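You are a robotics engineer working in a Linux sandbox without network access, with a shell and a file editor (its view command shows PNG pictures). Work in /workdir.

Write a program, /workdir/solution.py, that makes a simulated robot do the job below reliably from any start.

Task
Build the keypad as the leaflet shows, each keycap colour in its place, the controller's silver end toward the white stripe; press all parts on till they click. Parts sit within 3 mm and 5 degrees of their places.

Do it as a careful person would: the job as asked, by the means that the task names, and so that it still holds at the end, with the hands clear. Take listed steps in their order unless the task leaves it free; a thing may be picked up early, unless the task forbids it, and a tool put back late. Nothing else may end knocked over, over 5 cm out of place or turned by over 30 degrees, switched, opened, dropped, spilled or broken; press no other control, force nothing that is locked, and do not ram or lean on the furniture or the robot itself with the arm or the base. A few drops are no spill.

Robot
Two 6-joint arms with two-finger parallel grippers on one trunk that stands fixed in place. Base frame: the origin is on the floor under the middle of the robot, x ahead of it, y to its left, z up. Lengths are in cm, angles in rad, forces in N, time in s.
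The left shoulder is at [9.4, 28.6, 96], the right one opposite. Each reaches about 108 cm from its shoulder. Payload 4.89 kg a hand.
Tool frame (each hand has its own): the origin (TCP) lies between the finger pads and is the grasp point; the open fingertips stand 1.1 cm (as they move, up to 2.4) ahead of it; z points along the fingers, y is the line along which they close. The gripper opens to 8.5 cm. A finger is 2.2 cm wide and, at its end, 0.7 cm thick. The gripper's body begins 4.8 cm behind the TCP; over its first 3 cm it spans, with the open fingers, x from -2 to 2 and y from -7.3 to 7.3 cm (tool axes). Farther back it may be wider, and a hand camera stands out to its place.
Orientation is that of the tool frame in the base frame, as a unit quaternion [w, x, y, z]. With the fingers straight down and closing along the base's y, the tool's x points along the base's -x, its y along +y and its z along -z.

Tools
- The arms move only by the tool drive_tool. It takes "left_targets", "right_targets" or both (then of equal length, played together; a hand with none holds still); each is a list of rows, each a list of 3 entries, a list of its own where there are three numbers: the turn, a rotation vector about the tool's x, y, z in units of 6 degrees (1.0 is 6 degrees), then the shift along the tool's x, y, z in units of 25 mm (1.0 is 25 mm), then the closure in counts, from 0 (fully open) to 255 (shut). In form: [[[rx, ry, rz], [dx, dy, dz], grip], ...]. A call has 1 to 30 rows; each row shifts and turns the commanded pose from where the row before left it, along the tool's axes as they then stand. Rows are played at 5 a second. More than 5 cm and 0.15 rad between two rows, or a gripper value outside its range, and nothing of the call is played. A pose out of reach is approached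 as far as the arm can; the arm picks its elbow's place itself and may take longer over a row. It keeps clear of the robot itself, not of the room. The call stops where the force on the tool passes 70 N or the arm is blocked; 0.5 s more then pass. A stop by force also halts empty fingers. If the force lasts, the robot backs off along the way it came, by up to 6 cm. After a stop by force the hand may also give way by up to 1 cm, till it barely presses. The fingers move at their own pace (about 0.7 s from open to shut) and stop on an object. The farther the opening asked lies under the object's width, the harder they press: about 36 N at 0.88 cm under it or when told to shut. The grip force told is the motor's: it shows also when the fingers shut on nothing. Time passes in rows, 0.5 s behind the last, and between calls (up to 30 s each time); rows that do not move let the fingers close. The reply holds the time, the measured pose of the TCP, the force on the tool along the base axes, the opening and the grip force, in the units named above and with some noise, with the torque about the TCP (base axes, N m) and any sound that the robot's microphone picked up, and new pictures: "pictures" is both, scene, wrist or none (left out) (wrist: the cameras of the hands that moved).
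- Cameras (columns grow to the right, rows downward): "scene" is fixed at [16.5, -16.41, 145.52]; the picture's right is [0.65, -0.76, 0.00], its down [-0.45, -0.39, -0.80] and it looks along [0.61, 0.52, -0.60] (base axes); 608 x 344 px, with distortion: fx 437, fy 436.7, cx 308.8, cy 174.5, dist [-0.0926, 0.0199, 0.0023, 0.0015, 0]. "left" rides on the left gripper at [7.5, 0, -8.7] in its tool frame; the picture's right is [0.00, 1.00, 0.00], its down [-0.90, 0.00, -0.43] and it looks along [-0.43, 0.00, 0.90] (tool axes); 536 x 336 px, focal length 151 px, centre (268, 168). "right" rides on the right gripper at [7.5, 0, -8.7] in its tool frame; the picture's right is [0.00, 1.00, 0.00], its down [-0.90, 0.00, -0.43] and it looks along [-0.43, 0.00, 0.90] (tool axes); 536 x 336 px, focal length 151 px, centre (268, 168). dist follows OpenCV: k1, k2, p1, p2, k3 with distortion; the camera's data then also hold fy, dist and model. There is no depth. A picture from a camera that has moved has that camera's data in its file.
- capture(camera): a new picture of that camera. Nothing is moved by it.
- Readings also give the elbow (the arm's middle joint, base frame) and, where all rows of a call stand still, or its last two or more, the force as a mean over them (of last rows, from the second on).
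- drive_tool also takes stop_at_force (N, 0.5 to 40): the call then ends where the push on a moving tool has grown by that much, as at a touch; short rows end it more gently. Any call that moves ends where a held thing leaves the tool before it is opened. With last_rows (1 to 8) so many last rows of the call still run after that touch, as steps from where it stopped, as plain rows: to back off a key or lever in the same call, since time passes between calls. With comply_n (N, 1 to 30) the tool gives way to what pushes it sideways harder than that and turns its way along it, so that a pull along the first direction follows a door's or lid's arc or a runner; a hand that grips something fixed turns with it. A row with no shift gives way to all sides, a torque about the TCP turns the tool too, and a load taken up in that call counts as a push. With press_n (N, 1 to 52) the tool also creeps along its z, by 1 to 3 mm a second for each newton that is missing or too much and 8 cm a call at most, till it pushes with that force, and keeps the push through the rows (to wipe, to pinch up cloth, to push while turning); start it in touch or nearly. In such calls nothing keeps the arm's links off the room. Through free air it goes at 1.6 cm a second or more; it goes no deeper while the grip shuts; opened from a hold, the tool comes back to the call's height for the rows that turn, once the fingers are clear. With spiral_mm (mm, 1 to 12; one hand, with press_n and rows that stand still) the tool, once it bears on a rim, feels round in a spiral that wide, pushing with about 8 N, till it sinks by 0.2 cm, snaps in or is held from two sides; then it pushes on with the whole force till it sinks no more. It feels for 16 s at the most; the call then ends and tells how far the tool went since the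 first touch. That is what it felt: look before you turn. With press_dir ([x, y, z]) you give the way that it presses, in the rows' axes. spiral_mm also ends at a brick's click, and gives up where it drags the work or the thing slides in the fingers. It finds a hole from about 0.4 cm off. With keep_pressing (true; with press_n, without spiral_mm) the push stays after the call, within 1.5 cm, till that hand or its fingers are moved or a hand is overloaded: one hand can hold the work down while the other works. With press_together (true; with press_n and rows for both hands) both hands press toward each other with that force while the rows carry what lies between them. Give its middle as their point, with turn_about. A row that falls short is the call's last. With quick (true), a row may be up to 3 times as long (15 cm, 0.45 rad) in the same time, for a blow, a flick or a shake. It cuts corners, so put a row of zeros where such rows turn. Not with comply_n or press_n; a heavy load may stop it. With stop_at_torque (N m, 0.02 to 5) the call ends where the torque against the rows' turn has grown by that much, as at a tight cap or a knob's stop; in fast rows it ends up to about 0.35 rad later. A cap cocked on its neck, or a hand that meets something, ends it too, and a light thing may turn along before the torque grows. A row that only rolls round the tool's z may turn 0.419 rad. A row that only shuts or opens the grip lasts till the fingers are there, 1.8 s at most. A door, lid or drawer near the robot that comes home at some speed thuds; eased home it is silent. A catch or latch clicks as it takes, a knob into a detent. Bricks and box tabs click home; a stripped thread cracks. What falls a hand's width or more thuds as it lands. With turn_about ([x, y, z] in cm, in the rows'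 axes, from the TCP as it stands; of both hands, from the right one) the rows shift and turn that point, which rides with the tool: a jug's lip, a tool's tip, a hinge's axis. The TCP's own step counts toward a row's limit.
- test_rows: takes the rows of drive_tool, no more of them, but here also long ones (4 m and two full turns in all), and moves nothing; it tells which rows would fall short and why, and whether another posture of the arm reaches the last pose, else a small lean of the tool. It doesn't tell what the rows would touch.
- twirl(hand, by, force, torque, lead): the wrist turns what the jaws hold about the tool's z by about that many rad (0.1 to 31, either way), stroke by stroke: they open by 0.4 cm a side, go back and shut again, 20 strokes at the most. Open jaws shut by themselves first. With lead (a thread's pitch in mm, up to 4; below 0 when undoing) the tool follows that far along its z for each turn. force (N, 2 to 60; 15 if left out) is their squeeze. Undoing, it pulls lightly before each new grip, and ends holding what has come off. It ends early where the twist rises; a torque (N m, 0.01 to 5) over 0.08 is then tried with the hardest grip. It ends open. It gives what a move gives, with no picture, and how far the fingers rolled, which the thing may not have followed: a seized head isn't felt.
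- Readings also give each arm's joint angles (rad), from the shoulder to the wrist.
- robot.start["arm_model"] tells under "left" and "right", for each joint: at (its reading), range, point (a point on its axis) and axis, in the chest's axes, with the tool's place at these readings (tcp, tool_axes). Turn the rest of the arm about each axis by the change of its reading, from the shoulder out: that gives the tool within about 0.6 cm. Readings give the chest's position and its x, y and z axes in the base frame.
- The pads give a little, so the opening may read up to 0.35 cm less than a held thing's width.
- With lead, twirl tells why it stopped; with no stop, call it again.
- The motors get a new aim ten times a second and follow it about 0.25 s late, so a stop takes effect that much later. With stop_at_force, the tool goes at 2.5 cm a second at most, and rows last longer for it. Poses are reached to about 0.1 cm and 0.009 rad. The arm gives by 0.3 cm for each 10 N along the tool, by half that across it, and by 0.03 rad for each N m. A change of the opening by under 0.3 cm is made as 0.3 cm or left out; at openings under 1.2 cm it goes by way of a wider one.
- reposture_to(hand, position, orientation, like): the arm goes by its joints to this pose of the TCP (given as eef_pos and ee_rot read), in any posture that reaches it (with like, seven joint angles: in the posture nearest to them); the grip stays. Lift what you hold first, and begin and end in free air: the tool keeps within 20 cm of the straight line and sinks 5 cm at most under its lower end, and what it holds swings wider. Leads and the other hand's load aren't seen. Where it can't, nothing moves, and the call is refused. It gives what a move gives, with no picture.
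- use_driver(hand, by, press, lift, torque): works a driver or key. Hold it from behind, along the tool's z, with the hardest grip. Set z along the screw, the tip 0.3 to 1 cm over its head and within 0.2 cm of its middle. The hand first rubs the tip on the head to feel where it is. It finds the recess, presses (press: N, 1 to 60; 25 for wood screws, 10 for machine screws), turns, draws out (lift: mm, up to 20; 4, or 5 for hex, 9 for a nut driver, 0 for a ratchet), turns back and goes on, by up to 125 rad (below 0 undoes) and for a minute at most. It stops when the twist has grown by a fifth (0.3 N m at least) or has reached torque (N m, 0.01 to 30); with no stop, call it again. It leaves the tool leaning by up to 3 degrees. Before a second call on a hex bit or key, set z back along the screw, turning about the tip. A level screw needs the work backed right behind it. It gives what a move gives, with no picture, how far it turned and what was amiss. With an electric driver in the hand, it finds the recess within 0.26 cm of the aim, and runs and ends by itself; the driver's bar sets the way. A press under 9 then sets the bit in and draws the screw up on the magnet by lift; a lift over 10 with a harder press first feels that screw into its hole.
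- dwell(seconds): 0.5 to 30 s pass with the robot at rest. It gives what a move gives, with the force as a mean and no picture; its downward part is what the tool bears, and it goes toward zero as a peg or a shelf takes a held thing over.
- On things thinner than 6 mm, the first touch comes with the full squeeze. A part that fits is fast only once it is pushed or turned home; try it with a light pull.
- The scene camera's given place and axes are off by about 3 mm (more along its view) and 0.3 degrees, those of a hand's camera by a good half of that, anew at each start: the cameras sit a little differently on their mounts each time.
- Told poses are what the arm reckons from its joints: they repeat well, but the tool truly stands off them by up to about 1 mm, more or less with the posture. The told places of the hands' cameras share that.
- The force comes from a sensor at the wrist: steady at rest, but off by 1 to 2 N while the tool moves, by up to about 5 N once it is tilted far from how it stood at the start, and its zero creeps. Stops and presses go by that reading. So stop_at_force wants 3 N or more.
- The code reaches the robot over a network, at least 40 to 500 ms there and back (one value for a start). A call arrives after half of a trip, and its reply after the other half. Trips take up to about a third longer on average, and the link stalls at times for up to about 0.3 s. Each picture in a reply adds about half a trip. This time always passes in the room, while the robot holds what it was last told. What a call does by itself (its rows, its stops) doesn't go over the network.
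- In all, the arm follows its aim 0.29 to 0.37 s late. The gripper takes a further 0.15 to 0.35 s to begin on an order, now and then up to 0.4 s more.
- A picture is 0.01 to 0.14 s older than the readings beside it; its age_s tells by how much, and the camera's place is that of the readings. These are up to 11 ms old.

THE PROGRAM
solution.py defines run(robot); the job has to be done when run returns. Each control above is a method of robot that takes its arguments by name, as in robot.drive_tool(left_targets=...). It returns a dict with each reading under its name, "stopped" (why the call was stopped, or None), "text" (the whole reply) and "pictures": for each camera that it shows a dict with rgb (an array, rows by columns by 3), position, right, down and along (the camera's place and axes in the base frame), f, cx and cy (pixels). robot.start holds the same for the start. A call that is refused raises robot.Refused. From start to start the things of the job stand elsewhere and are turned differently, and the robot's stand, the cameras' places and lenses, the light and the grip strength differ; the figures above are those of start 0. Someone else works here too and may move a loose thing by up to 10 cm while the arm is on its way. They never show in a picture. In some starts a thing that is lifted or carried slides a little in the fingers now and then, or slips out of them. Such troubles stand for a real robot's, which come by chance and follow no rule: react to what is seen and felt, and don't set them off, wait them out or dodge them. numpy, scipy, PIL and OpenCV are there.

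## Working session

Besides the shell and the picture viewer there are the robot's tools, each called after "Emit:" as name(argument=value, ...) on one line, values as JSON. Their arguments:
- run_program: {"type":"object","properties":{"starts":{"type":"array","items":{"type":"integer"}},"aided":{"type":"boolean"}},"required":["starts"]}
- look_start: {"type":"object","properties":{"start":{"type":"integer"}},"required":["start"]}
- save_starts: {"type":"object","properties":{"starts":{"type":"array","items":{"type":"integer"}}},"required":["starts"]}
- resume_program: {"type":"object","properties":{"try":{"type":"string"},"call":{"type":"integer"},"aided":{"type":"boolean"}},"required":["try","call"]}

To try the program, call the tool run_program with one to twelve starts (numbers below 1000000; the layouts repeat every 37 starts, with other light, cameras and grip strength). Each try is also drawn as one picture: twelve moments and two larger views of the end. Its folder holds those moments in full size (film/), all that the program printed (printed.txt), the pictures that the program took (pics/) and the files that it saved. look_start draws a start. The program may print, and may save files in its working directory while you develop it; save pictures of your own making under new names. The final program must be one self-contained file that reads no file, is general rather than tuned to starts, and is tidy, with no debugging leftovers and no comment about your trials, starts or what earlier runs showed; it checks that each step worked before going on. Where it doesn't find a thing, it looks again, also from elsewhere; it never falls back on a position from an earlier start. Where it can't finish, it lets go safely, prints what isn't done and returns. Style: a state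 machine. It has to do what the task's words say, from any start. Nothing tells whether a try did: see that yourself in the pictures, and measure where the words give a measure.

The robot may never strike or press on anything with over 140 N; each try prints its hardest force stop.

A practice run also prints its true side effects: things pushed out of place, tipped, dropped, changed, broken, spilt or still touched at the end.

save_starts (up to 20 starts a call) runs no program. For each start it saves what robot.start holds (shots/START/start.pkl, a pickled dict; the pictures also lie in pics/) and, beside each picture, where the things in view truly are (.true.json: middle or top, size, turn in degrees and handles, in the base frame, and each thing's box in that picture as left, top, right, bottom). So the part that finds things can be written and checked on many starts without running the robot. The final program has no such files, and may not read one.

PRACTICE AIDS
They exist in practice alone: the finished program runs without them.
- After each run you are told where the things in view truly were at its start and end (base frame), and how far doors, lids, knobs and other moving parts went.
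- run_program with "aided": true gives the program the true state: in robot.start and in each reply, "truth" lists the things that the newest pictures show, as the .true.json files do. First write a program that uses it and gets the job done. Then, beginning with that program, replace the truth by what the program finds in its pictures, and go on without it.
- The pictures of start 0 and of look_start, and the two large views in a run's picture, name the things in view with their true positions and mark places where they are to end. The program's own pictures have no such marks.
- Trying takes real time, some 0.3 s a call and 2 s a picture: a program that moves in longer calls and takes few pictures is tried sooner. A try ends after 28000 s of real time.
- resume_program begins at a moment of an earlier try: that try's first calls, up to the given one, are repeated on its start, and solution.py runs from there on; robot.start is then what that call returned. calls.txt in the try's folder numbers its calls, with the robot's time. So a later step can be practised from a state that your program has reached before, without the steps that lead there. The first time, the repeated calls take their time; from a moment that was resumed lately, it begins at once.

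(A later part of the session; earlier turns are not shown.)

```bash
cd /workdir && wc -l src/* && ls tools exp runs | head -150
```

```text
   79 src/a_head.py
  178 src/b_kit.py
  134 src/c_view.py
  185 src/d_case.py
  175 src/e_parts.py
  151 src/e_spots.py
   97 src/f_arm.py
  203 src/g_plan.py
  379 src/h_job.py
 1581 total
exp:
common.py
dev.py
drop.py
e1.py
e2.py
e3.py
e4.py
e5.py
knob.py

runs:
003_start6
004_start0
005_start0
006_start0
007_start0
007_start1
007_start10
007_start2
007_start3
007_start36
007_start4
007_start5
007_start6
007_start7
007_start8
007_start9
008_start0
009_start0
010_start11
010_start12
010_start13
010_start14
010_start15
010_start16
010_start17
010_start18
011_start0
012_start0
013_start0
014_start0
015_start0
016_start1
016_start10
016_start2
016_start3
016_start36
016_start4
016_start5
016_start6
017_start3
017_start6
018_start6
019_start6
020_start1
020_start12
020_start15
020_start2
020_start6
020_start7
021_start11
021_start12
021_start13
021_start14
021_start15
021_start16
021_start17
021_start18
021_start19
021_start7
021_start8
021_start9
022_start20
022_start21
022_start22
022_start23
022_start24
022_start25
022_start26
022_start27
022_start28
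022_start29

tools:
alltruth.py
an3.py
base.py
data.py
ins.py
lib.py
mk.py
odd.py
rect.py
rp.py
rv.py
samples.py
sheet.py
sub.py
t1.py
t10.py
t11.py
t12.py
t13.py
t14.py
t15.py
t16.py
t17.py
t18.py
t19.py
t2.py
t20.py
t21.py
t22.py
t23.py
t24.py
t25.py
t26.py
t27.py
t28.py
t29.py
t3.py
t30.py
t4.py
t5.py
t6.py
t7.py
t8.py
t9.py
tr.py
up.py
why.py
```

```bash
cd /workdir && cat src/a_head.py src/b_kit.py src/c_view.py src/d_case.py
```

```text
"""Builds the eight-key pad with the left arm, guided by the left hand's camera.

Lengths are in cm and angles in rad. A part's own frame has its origin under
the middle of the upright part; the case's x runs away from the white stripe.
"""
from collections import Counter
from dataclasses import dataclass, field, replace
from enum import Enum, auto
from functools import cached_property
from itertools import permutations

import cv2
import numpy as np
from scipy.optimize import least_squares
from scipy.spatial.transform import Rotation

X, Y, Z = np.eye(3)
QUARTER = np.pi / 2


# ------------------------------------------------------------------ geometry

def turn(vector):
    return Rotation.from_rotvec(vector).as_matrix()


def wrap(angle, period=2 * np.pi):
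    return (angle + period / 2) % period - period / 2


def heading(vector):
    return float(np.arctan2(vector[1], vector[0]))


def angle_between(a, b):
    return float(np.arccos(np.clip(a @ b, -1, 1)))


@dataclass(frozen=True)
class Pose:
    p: np.ndarray
    R: np.ndarray = field(default_factory=lambda: np.eye(3))

    def __matmul__(self, other):
        return Pose(self.p + self.R @ other.p, self.R @ other.R)

    def __call__(self, points):
        return np.asarray(points, float) @ self.R.T + self.p

    def inverse(self):
        return Pose(-self.R.T @ self.p, self.R.T)

    def shifted(self, by):
        return Pose(self.p + by, self.R)

    @property
    def yaw(self):
        return heading(self.R[:, 0])


def flat_pose(x, y, z, yaw=0.0):
    return Pose(np.array([x, y, z], float), turn(yaw * Z))


def hand_axes(yaw, lean=0.0):
    """Fingers down. At yaw 0 the camera is on the robot's side; a lean over 0 lifts it."""
    return turn(yaw * Z) @ np.diag([-1.0, 1.0, -1.0]) @ turn(lean * Y)


def hand_yaw(R):
    return wrap(heading(R[:, 1]) - QUARTER)


def hand_lean(R):
    return float(np.arctan2(R[2, 0], -R[2, 2]))


def box_corners(xs, ys, zs):
    return np.array([(x, y, z) for x in xs for y in ys for z in zs], float)


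# -------------------------------------------------------------------- the kit

# Colours as they look in a picture that is balanced so that lit wood is WOOD.
WOOD = np.array([145.0, 110.0, 76.0])
PAINT = {
    "red": (186, 55, 50), "orange": (226, 120, 37), "yellow": (224, 190, 43), "green": (55, 143, 67),
    "white": (214, 204, 188), "pink": (234, 135, 166), "purple": (103, 55, 149), "blue": (54, 93, 182),
    "cream": (201, 186, 159), "stem": (100, 52, 33), "black": (30, 30, 31), "brass": (185, 125, 60),
    "board": (42, 72, 155), "silver": (190, 186, 180), "case": (78, 81, 84), "socket": (62, 100, 72),
    "teal": (64, 126, 124),
}


@dataclass(frozen=True)
class Solid:
    """A convex piece of a part: an outline at its foot joined to one at its top."""
    foot: np.ndarray
    top: np.ndarray
    colour: np.ndarray
    gloss: float = 0.0               # how much of the wood's colour its upright faces take on

    @cached_property
    def corners(self):
        return np.vstack([self.foot, self.top])

    @cached_property
    def faces(self):
        """Corner indices of the sides and of the two ends, anticlockwise from outside."""
        n = len(self.top)
        ring = np.arange(n)
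        return np.c_[ring, (ring + 1) % n, n + (ring + 1) % n, n + ring], np.array([n + ring, ring[::-1]])


def block(z0, z1, half0, half1, paint, x=0.0, y=0.0, shade=1.0):
    signs = np.array([(1, 1), (-1, 1), (-1, -1), (1, -1)])
    foot, top = (np.c_[signs * half + (x, y), np.full(4, z)] for half, z in ((half0, z0), (half1, z1)))
    return Solid(foot, top, shade * np.array(PAINT[paint]))


def drum(z0, z1, radius0, radius1, paint, shade=1.0):
    angles = np.arange(10) * np.pi / 5
    foot, top = (np.c_[r * np.cos(angles), r * np.sin(angles), np.full(10, z)] for r, z in ((radius0, z0), (radius1, z1)))
    return Solid(foot, top, shade * np.array(PAINT[paint]), gloss=1.0)


@dataclass(frozen=True, eq=False)
class Kind:
    name: str
    paints: tuple                    # the ones that catch the eye
    solids: tuple                    # from its foot up
    period: float                    # the smallest turn about its z after which it looks the same
    tilts: tuple                     # degrees by which it can lie tilted, beside upright
    grip_height: float               # of the fingertips over its foot
    seat: float                      # height of its foot over the case's, once it is home
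    lead: float                      # how far over its seat it can first touch
    hand_yaw: float = 0.0            # how it is held, so that the fingers miss its neighbours on the case

    @cached_property
    def corners(self):
        return np.vstack([solid.corners for solid in self.solids])

    @cached_property
    def size(self):
        return np.ptp(self.corners, axis=0)

    @cached_property
    def middle(self):
        return self.size[2] / 2 * Z

    @cached_property
    def radius(self):
        return float(np.linalg.norm(self.corners - self.middle, axis=1).max())

    @cached_property
    def rests(self):
        """The ways it can lie on something flat, upright first."""
        axes = (X, Y) if self.period > QUARTER else (X,)
        return [np.eye(3)] + [turn(np.radians(tilt) * axis) for axis in axes for tilt in self.tilts
                              if axis is X or tilt < 180]

    @cached_property
    def mounting_hand(self):
        """The tool's pose in the part's frame when it is pressed on."""
        return Pose((self.grip_height + TIP) * Z, hand_axes(self.hand_yaw))

    @cached_property
    def likenesses(self):
        """The turns about its z that leave it the same."""
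        return [Pose(np.zeros(3), turn(angle * Z)) for angle in np.arange(0, 6.28, self.period or np.pi / 12)]

    def resting(self, x, y, floor, R):
        """Its pose when it lies on the floor with its middle over x, y."""
        return Pose(np.array([x, y, floor - (self.corners @ R[2]).min()]) - R @ self.middle * (1, 1, 0), R)


SWITCH = Kind("switch", ("cream", "stem"), (
    block(0.0, 0.3, 0.19, 0.19, "black"),
    block(0.3, 0.8, 0.6, 0.69, "black"),
    block(0.8, 0.9, 0.78, 0.78, "cream"),
    block(0.9, 1.42, 0.75, 0.66, "cream"),
    block(1.42, 1.8, 0.31, 0.22, "stem"),
), QUARTER, (35, 72, 102, 140, 180), grip_height=0.99, seat=1.2, lead=0.8)
CAPS = {colour: Kind(f"{colour} keycap", (colour,), (
    block(-0.01, 0.0, 0.4, 0.4, colour, shade=0.4),
    block(0.0, 1.2, 0.89, 0.82, colour),
), QUARTER, (93, 180), grip_height=0.3, seat=2.68, lead=0.4)
    for colour in ("red", "orange", "yellow", "green", "white", "pink", "purple", "blue")}
CONTROLLER = Kind("controller", ("board", "silver"), (
    block(0.0, 0.62, (1.5, 0.12), (1.5, 0.12), "black", y=0.76),
    block(0.0, 0.62, (1.5, 0.12), (1.5, 0.12), "black", y=-0.76),
    block(0.62, 0.78, (1.69, 0.93), (1.69, 0.93), "board"),
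    block(0.78, 0.88, 0.33, 0.33, "black", x=0.5),
    block(0.78, 1.2, (0.6, 0.65), (0.6, 0.65), "silver", x=-1.02),
), 4 * QUARTER, (90, -90, 180), grip_height=0.4, seat=2.25, lead=0.5)
SCREEN = Kind("screen", ("white",), (
    block(-0.01, 0.0, (2.2, 1.3), (2.2, 1.3), "white", shade=0.5),
    block(0.0, 1.9, (2.39, 1.49), (2.39, 1.49), "white"),
    block(1.9, 1.91, (1.87, 0.97), (1.87, 0.97), "black"),
), 2 * QUARTER, (90, 180), grip_height=0.7, seat=2.0, lead=1.5, hand_yaw=QUARTER)
KNOB = Kind("knob", ("brass",), (
    drum(-0.01, 0.0, 0.4, 0.4, "brass", shade=0.3),
    drum(0.0, 1.7, 1.06, 1.03, "brass"),
), 0.0, (90, 180), grip_height=0.4, seat=2.25, lead=1.2)
KINDS = (SWITCH, *CAPS.values(), CONTROLLER, SCREEN, KNOB)

CASE_HALF = np.array([6.8, 5.4])
CASE_TOP = 2.0
HOLE_HALF = 0.7
HOLES = [(x, y) for y in (3.8, -3.8) for x in (-3.3, -1.1, 1.1, 3.3)]
SHAFTS = [(-5.0, 0.0), (5.0, 0.0)]
STRIPE_X, STRIPE_HALF = -6.32, (0.2, 3.45)
CASE_BODY = box_corners((-6.8, 6.8), (-5.4, 5.4), (0.0, CASE_TOP))
CASE_FACE = box_corners((-6.8, 6.8), (-5.4, 5.4), (CASE_TOP,))
STRIPE = box_corners((STRIPE_X - 0.2, STRIPE_X + 0.2), (-3.5, 3.5), (CASE_TOP,))
SCREWS = [box_corners((5.9 * x, 6.8 * x), (4.5 * y, 5.4 * y), (CASE_TOP,)) for x in (-1, 1) for y in (-1, 1)]
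SOCKET_BOARD = box_corners((-2.0, 2.0), (-1.3, 1.3), (CASE_TOP,))
SOCKET = box_corners((-1.6, 1.6), (-0.9, 0.9), (CASE_TOP, 2.7))
SHAFT_BODIES = [box_corners((x - 0.4, x + 0.4), (y - 0.4, y + 0.4), (CASE_TOP, 3.4)) for x, y in SHAFTS]
TRAY_TOP = 1.4


@dataclass(frozen=True)
class Place:
    kind: Kind
    x: float
    y: float

    @property
    def pose(self):
        return flat_pose(self.x, self.y, self.kind.seat)

    @property
    def corners(self):
        return self.pose(self.kind.corners)

    def shares_spot_with(self, other):
        return (self.x, self.y) == (other.x, other.y)

    def __str__(self):
        return f"{self.kind.name} at ({self.x:+.1f}, {self.y:+.1f})"


# The leaflet's steps, in its order.
LEAFLET = (
    *(Place(SWITCH, x, y) for x, y in HOLES),
    *(Place(cap, x, y) for cap, (x, y) in zip(CAPS.values(), HOLES)),
    Place(CONTROLLER, 0.0, 0.0),
    Place(SCREEN, 0.0, 0.0),
    *(Place(KNOB, x, y) for x, y in SHAFTS),
)

# The workplace.
BENCH = ((52, 112), (-6, 96))        # x and y ranges that are searched
USUAL_BENCH_Z = 74.0
WALL_Y = 93.0
LEAFLET_X, LEAFLET_SLANT = 96.0, 0.58        # the nearest that a leaflet's foot stands, and how it leans back


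# ------------------------------------------------------------------- pictures

CAMERA_MOUNT = Pose(np.array([7.5, 0.0, -8.7]), turn(-0.445 * Y) @ turn(QUARTER * Z))
TIP = 2.42


def chroma(rgb):
    logs = np.log(np.maximum(rgb, 0) + 6.0)
    return logs[..., ::2] - logs[..., 1:2]


def disc(radius):
    return cv2.getStructuringElement(cv2.MORPH_ELLIPSE, (2 * int(radius) + 1,) * 2)


def grown(mask, radius):
    return cv2.dilate(mask.astype(np.uint8), disc(radius)) > 0


def shrunk(mask, radius):
    return ~grown(~mask, radius)


def without_slivers(mask, radius):
    return grown(shrunk(mask, radius), radius)


def hull_of(mask):
    hull = np.zeros(mask.shape, np.uint8)
    if mask.any():
        cv2.fillConvexPoly(hull, cv2.convexHull(cv2.findNonZero(mask.astype(np.uint8))), 1)
    return hull > 0


class View:
    """A white-balanced picture from the hand's camera and the place it was taken from."""

    def __init__(self, picture, opening, mount_error):
        rgb = picture["rgb"].astype(np.float32)
        sharp = rgb @ np.float32((0.299, 0.587, 0.114))
        rgb += (cv2.GaussianBlur(sharp, (0, 0), 1.0) - sharp)[..., None]        # as soft as the camera's colours are
        woody = (np.linalg.norm(chroma(rgb) - chroma(WOOD), axis=2) < 0.25) & (rgb[..., 0] > 45)
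        gain = np.ones(3, np.float32)
        if woody.sum() > 2000:
            wood = rgb[woody]
            gain = (WOOD / np.median(wood / wood[:, 1:2], axis=0) / np.median(wood[:, 1])).astype(np.float32)
        self.rgb, self.brightness = rgb * gain, sharp * gain[1]
        self.f = picture["f"]
        self.centre = np.array([picture["cx"], picture["cy"]]) - 0.5
        axes = np.array([picture["right"], picture["down"], picture["along"]]).T
        self.told = Pose(np.array(picture["position"], float), Rotation.from_matrix(axes).as_matrix())
        self.tool = self.told @ CAMERA_MOUNT.inverse()
        self.opening = opening
        self.correct(mount_error)

    def correct(self, mount_error):
        self.camera = self.told @ Pose(mount_error[:3], turn(mount_error[3:]))

    def project(self, points):
        local = (points - self.camera.p) @ self.camera.R
        return self.centre + self.f * local[..., :2] / np.maximum(local[..., 2:], 0.5)

    def on_plane(self, pixels, z):
        flat = (np.asarray(pixels, float) - self.centre) / self.f
        rays = np.concatenate([flat, np.ones_like(flat[..., :1])], axis=-1) @ self.camera.R.T
        return self.camera.p + rays * (z - self.camera.p[2]) / np.minimum(rays[..., 2:], -0.05)

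    def sample(self, image, points):
        """The image's values at a two-dimensional array of places; 0 outside of it."""
        pixels = self.project(points).astype(np.float32)
        return cv2.remap(image, pixels[..., 0], pixels[..., 1], cv2.INTER_LINEAR)

    def shows(self, mask, points):
        return self.sample(mask.astype(np.float32), points) > 0.5

    def covered_by(self, bodies, margin=0):
        """Mask of the pixels that these convex bodies, each given by its corners, cover."""
        mask = np.zeros(self.rgb.shape[:2], np.uint8)
        for corners in bodies:
            hull = cv2.convexHull(np.clip(self.project(corners), -2000, 2000).astype(np.float32))
            cv2.fillConvexPoly(mask, np.round(hull * 16).astype(np.int32), 1, shift=4)
        return grown(mask, margin)

    @cached_property
    def own_hand(self):
        gap = self.opening / 2
        bodies = [box_corners((-2.2, 2.6), (-4.0, 4.0), (-7.5, -4.7))]
        for side in (-1, 1):
            pad = box_corners((-1.12, 1.12), (side * (gap - 0.03), side * (gap + 0.75)), (-1.5, TIP))
            back = box_corners((-0.8, 0.8), (side * gap, side * (gap + 1.5)), (-1.5, 0.6))
            link = box_corners((-1.3, 1.3), (side * (gap + 0.5), side * (gap + 2.9)), (-2.6, -1.7))
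            root = box_corners((-1.6, 1.6), (side * 1.2, side * (5.6 + 0.3 * gap)), (-7.0, -5.4))
            inner = box_corners((-1.9, 1.9), (side * (gap - 0.05), side * (gap + 1.2)), (-2.8, -1.4))
            bodies += [pad, back, np.vstack([link, root]), np.vstack([inner, root])]
        return self.covered_by([self.tool(body) for body in bodies], margin=1)

    @cached_property
    def chroma(self):
        return chroma(self.rgb)

    def coloured_like(self, colour, margin):
        return np.linalg.norm(self.chroma - chroma(np.float32(colour)), axis=2) < margin

    @cached_property
    def wood(self):
        return self.coloured_like(WOOD, 0.14)

    @cached_property
    def case_grey(self):
        return self.coloured_like(PAINT["case"], 0.13) & (self.rgb[..., 1] > 45) & (self.rgb[..., 1] < 150)

    @cached_property
    def card(self):
        return self.coloured_like(PAINT["teal"], 0.2)

    @cached_property
    def dull(self):
        """The pixels that have the colour of something a part can lie on, or are too dark to tell."""
        dark = (self.rgb.max(axis=2) < 66) & (np.ptp(self.rgb, axis=2) < 26)
        return self.wood | self.card | self.case_grey | dark

    @cached_property
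    def light(self):
        """How bright the wood nearby is, as a share of its usual brightness."""
        wood = (self.wood & ~self.own_hand).astype(np.float32)
        lit, weight = (cv2.GaussianBlur(image, (0, 0), 6) + 0.01 for image in (wood * self.rgb[..., 1] / WOOD[1], wood))
        return (lit / weight).astype(np.float32)

    @cached_property
    def greyness(self):
        """Nought on wood, whether it is lit or in shade."""
        return self.rgb[..., 2] - self.rgb[..., 0] * np.float32(WOOD[2] / WOOD[0])


# ----------------------------------------------------------- finding the case

CASE_AGREEMENT = 0.65


def rectangle_edges(centre, half, inset, length=1.1):
    """Short pieces of a rectangle's sides, each as (middle, outward normal, half its length)."""
    pieces = []
    for axis, normal in ((0, X), (0, -X), (1, Y), (1, -Y)):
        reach = half[1 - axis] - inset
        count = max(int(round(2 * reach / length)), 1)
        for i in range(count):
            along = (i + 0.5) / count * 2 * reach - reach
            pieces.append((centre + normal * half[axis] + np.cross(Z, normal) * along, normal, reach / count))
    return pieces


def case_edges(view, case, hidden, reach):
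    """Finds the case's edges within reach (px) of where its pose puts them.

    Gives for each piece of edge that was seen its middle in the case's frame, its pixel,
    its normal in the picture and the axis of the case that it faces along; and for each
    of these two axes the number of pieces that were looked for.
    """
    outline = rectangle_edges(CASE_TOP * Z, CASE_HALF, 0.7)
    holes = [piece for x, y in HOLES for piece in rectangle_edges(np.array([x, y, CASE_TOP]), (HOLE_HALF,) * 2, 0.25)]
    stripe = rectangle_edges(np.array([STRIPE_X, 0, CASE_TOP]), STRIPE_HALF, 0.1)
    steps = np.arange(-reach - 1.5, reach + 1.6, 0.5)
    found, looked_for = [], np.zeros(2)
    for pieces, image, sign in ((outline, view.greyness, -1), (holes, view.brightness, 1), (stripe, view.brightness, -1)):
        middle, normal, half = (np.array(column) for column in zip(*pieces))
        spread = np.cross(Z, normal)[:, None] * (half[:, None] * np.linspace(-0.8, 0.8, 5))[..., None]
        line = view.project(case(middle[:, None] + spread))
        across = (line[:, -1] - line[:, 0]) @ [[0, -1], [1, 0]]
        across /= np.linalg.norm(across, axis=1, keepdims=True) + 1e-9
        outward = view.project(case(middle + 0.1 * normal)) - line[:, 2]
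        across *= np.sign((across * outward).sum(axis=1))[:, None]
        grid = (line[:, :, None] + across[:, None, None] * steps[:, None]).astype(np.float32)
        columns, rows = grid[..., 0].reshape(len(pieces), -1), grid[..., 1].reshape(len(pieces), -1)
        clear = cv2.remap((~hidden).astype(np.uint8), columns, rows, cv2.INTER_NEAREST).reshape(grid.shape[:3])
        profile = cv2.remap(image, columns, rows, cv2.INTER_CUBIC).reshape(grid.shape[:3]).mean(axis=1)
        slope = sign * (profile[:, 4:] + profile[:, 3:-1] - profile[:, 1:-3] - profile[:, :-4]) / 2
        for i in np.flatnonzero(clear[:, :, np.abs(steps) <= 1].all(axis=(1, 2))):
            axis, k = int(normal[i, 1] != 0), int(np.argmax(slope[i]))
            looked_for[axis] += 1
            if 0 < k < slope.shape[1] - 1 and slope[i, k] > 3.5:
                before, peak, after = slope[i, k - 1:k + 2]
                offset = steps[k + 2] + 0.25 * (before - after) / (before - 2 * peak + after - 1e-9)
                found.append(np.r_[middle[i], line[i, 2] + across[i] * offset, across[i], axis])
    return np.reshape(found, (-1, 8)), looked_for


def edge_misfit(view, case, edges):
    return ((view.project(case(edges[:, :3])) - edges[:, 3:5]) * edges[:, 5:7]).sum(axis=1)


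def agreement(misfit, edges, looked_for):
    """The share of edges that are where they should be, along the axis on which it is lower."""
    counts = np.bincount(edges[np.abs(misfit) < 0.8, 7].astype(int), minlength=2)
    return float((counts / np.maximum(looked_for, 4)).min()) if counts.sum() >= 12 else 0.0


def refine_case(view, case, hidden, reaches=(5, 3, 2), free_height=False):
    """Fits the case's pose to its edges. Gives the pose and the share of edges that agree."""
    share, z = 0.0, case.p[2]

    def pose(values):
        return flat_pose(values[0], values[1], values[3] if free_height else z, values[2])

    for reach in reaches:
        edges, looked_for = case_edges(view, case, hidden, reach)
        if len(edges) < 10:
            return case, 0.0
        fit = least_squares(lambda values: edge_misfit(view, pose(values), edges),
                            [*case.p[:2], case.yaw, case.p[2]][:4 if free_height else 3],
                            loss="cauchy", f_scale=0.15 * reach, max_nfev=30)
        case, share = pose(fit.x), agreement(fit.fun, edges, looked_for)
    return case, share


def stripe_contrast(view, case, hidden):
    """How much brighter the stripe's place is than the top beside it; None if it is hidden."""
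    ys = np.linspace(-3.0, 3.0, 13)
    places = case([[(x, y, CASE_TOP) for y in ys] for x in (STRIPE_X, STRIPE_X + 0.65)])
    clear = view.sample((~hidden).astype(np.float32), places).min(axis=0) > 0.9
    stripe, beside = view.sample(view.brightness, places)
    return float(np.median((stripe / (beside + 1))[clear])) if clear.sum() >= 4 else None


def search_case(view, bench_z, hides, free_height=False):
    """Looks for the case anywhere in the view; None if it isn't there.

    hides(pose) gives the pixels in which a case with that pose would be hidden.
    """
    scale, size = 3.0, 59
    xs, ys = (np.arange(low, high, 1 / scale) for low, high in BENCH)
    grid = np.stack([*np.meshgrid(xs, ys), np.full((len(ys), len(xs)), bench_z + CASE_TOP)], axis=-1)
    top_view = view.sample((view.case_grey.astype(np.float32) - view.wood) * ~view.own_hand, grid)
    local = np.stack([*np.meshgrid(*[(np.arange(size) - size // 2) / scale] * 2), np.zeros((size, size))], axis=-1)
    yaws, scores = np.arange(0, np.pi, np.pi / 30), []
    for yaw in yaws:
        beyond = (np.abs(local @ turn(yaw * Z))[..., :2] - CASE_HALF).max(axis=2)
        pattern = np.select([beyond < -1.2, beyond < 0, beyond < 1.2], [0.4, 1.0, -1.0]).astype(np.float32)
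        scores.append(cv2.filter2D(top_view, -1, pattern, borderType=cv2.BORDER_CONSTANT))
    scores = np.array(scores)
    for _ in range(5):
        k, row, column = np.unravel_index(np.argmax(scores), scores.shape)
        scores[np.abs(wrap(yaws - yaws[k], np.pi)) < 0.15, max(row - 5, 0):row + 6, max(column - 5, 0):column + 6] = -np.inf
        for yaw in (yaws[k], yaws[k] + np.pi):
            guess = flat_pose(xs[column], ys[row], bench_z, yaw)
            case, share = refine_case(view, guess, hides(guess), (5, 3, 2, 2), free_height)
            if share > CASE_AGREEMENT and (stripe_contrast(view, case, hides(case)) or 0) > 1.25:
                return case
    return None


def calibrate(views, case):
    """Fits the camera's mounting error and the case's pose to views of the case from several sides.

    Gives the error, the pose, and the share of edges that agree in the worst view.
    """
    error, z, spread = np.zeros(6), case.p[2], np.repeat([0.25, 0.005], 3)
    for reach in (7, 4, 2, 2):
        for view in views:
            view.correct(error)
        seen = [case_edges(view, case, view.own_hand, reach) for view in views]

        def misfits(values):
            for view in views:
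                view.correct(values[:6])
            pose = flat_pose(values[6], values[7], z, values[8])
            return [edge_misfit(view, pose, edges) for view, (edges, _) in zip(views, seen)]

        fit = least_squares(lambda v: np.concatenate(misfits(v) + [0.3 * v[:6] / spread]),
                            np.r_[error, case.p[:2], case.yaw], loss="soft_l1", f_scale=0.15 * reach, x_scale="jac")
        error, case = fit.x[:6], flat_pose(fit.x[6], fit.x[7], z, fit.x[8])
    return error, case, min(agreement(misfit, *edges) for misfit, edges in zip(misfits(fit.x), seen))


@dataclass
class Keypad:
    """The case and what has been mounted on it."""
    pose: Pose
    mounted: list = field(default_factory=list)

    def hides(self, view, pose=None, extra=()):
        """The pixels taken by the hand, the mounted parts and these further bodies."""
        bodies = [(pose or self.pose)(place.corners) for place in self.mounted]
        return view.own_hand | view.covered_by([*bodies, *extra], margin=2)

    def own_pixels(self, view):
        """The pixels of the case's walls and features and of the mounted parts, but for what lies on them."""
        def outline(*bodies, margin=1):
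            return view.covered_by([self.pose(body) for body in bodies], margin)

        walls = outline(CASE_BODY) & ~shrunk(outline(CASE_FACE, margin=0), 1)
        features = [(walls | outline(STRIPE, *SCREWS, *SHAFT_BODIES), [PAINT["cream"]]), (outline(SOCKET_BOARD), [PAINT["socket"]])]
        for i, place in enumerate(self.mounted):
            above = [other.corners for other in self.mounted[i + 1:] if other.shares_spot_with(place)]
            features.append((outline(place.corners, margin=2) & ~shrunk(outline(*above, margin=0), 1),
                             [solid.colour for solid in place.kind.solids]))
        covered, explained = np.zeros_like(view.dull), view.dull.copy()
        for mask, colours in features:
            covered |= mask
            explained[mask] |= (np.linalg.norm(view.chroma[mask][:, None] - chroma(np.array(colours)), axis=2) < 0.35).any(axis=1)
        return covered & ~without_slivers(~explained, 2)

    def heights(self, points, margin=0.0):
        """How high over the bench the keypad stands under each point, or within the margin round it."""
        local, heights = self.pose.inverse()(points)[..., :2], 0.0
        for body in (CASE_BODY, SOCKET, *SHAFT_BODIES, *(place.corners for place in self.mounted)):
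            low, high = body.min(axis=0), body.max(axis=0)
            heights = np.maximum(heights, high[2] * ((local > low[:2] - margin) & (local < high[:2] + margin)).all(axis=-1))
        return heights

    def follow(self, view, extra=()):
        """Brings the pose up to date from this view. Says whether the case was seen."""
        pose, share = refine_case(view, self.pose, self.hides(view, extra=extra))
        if share < CASE_AGREEMENT:
            pose = search_case(view, self.pose.p[2], lambda guess: self.hides(view, guess, extra))
        if pose is not None:
            self.pose = pose
        return pose is not None
```

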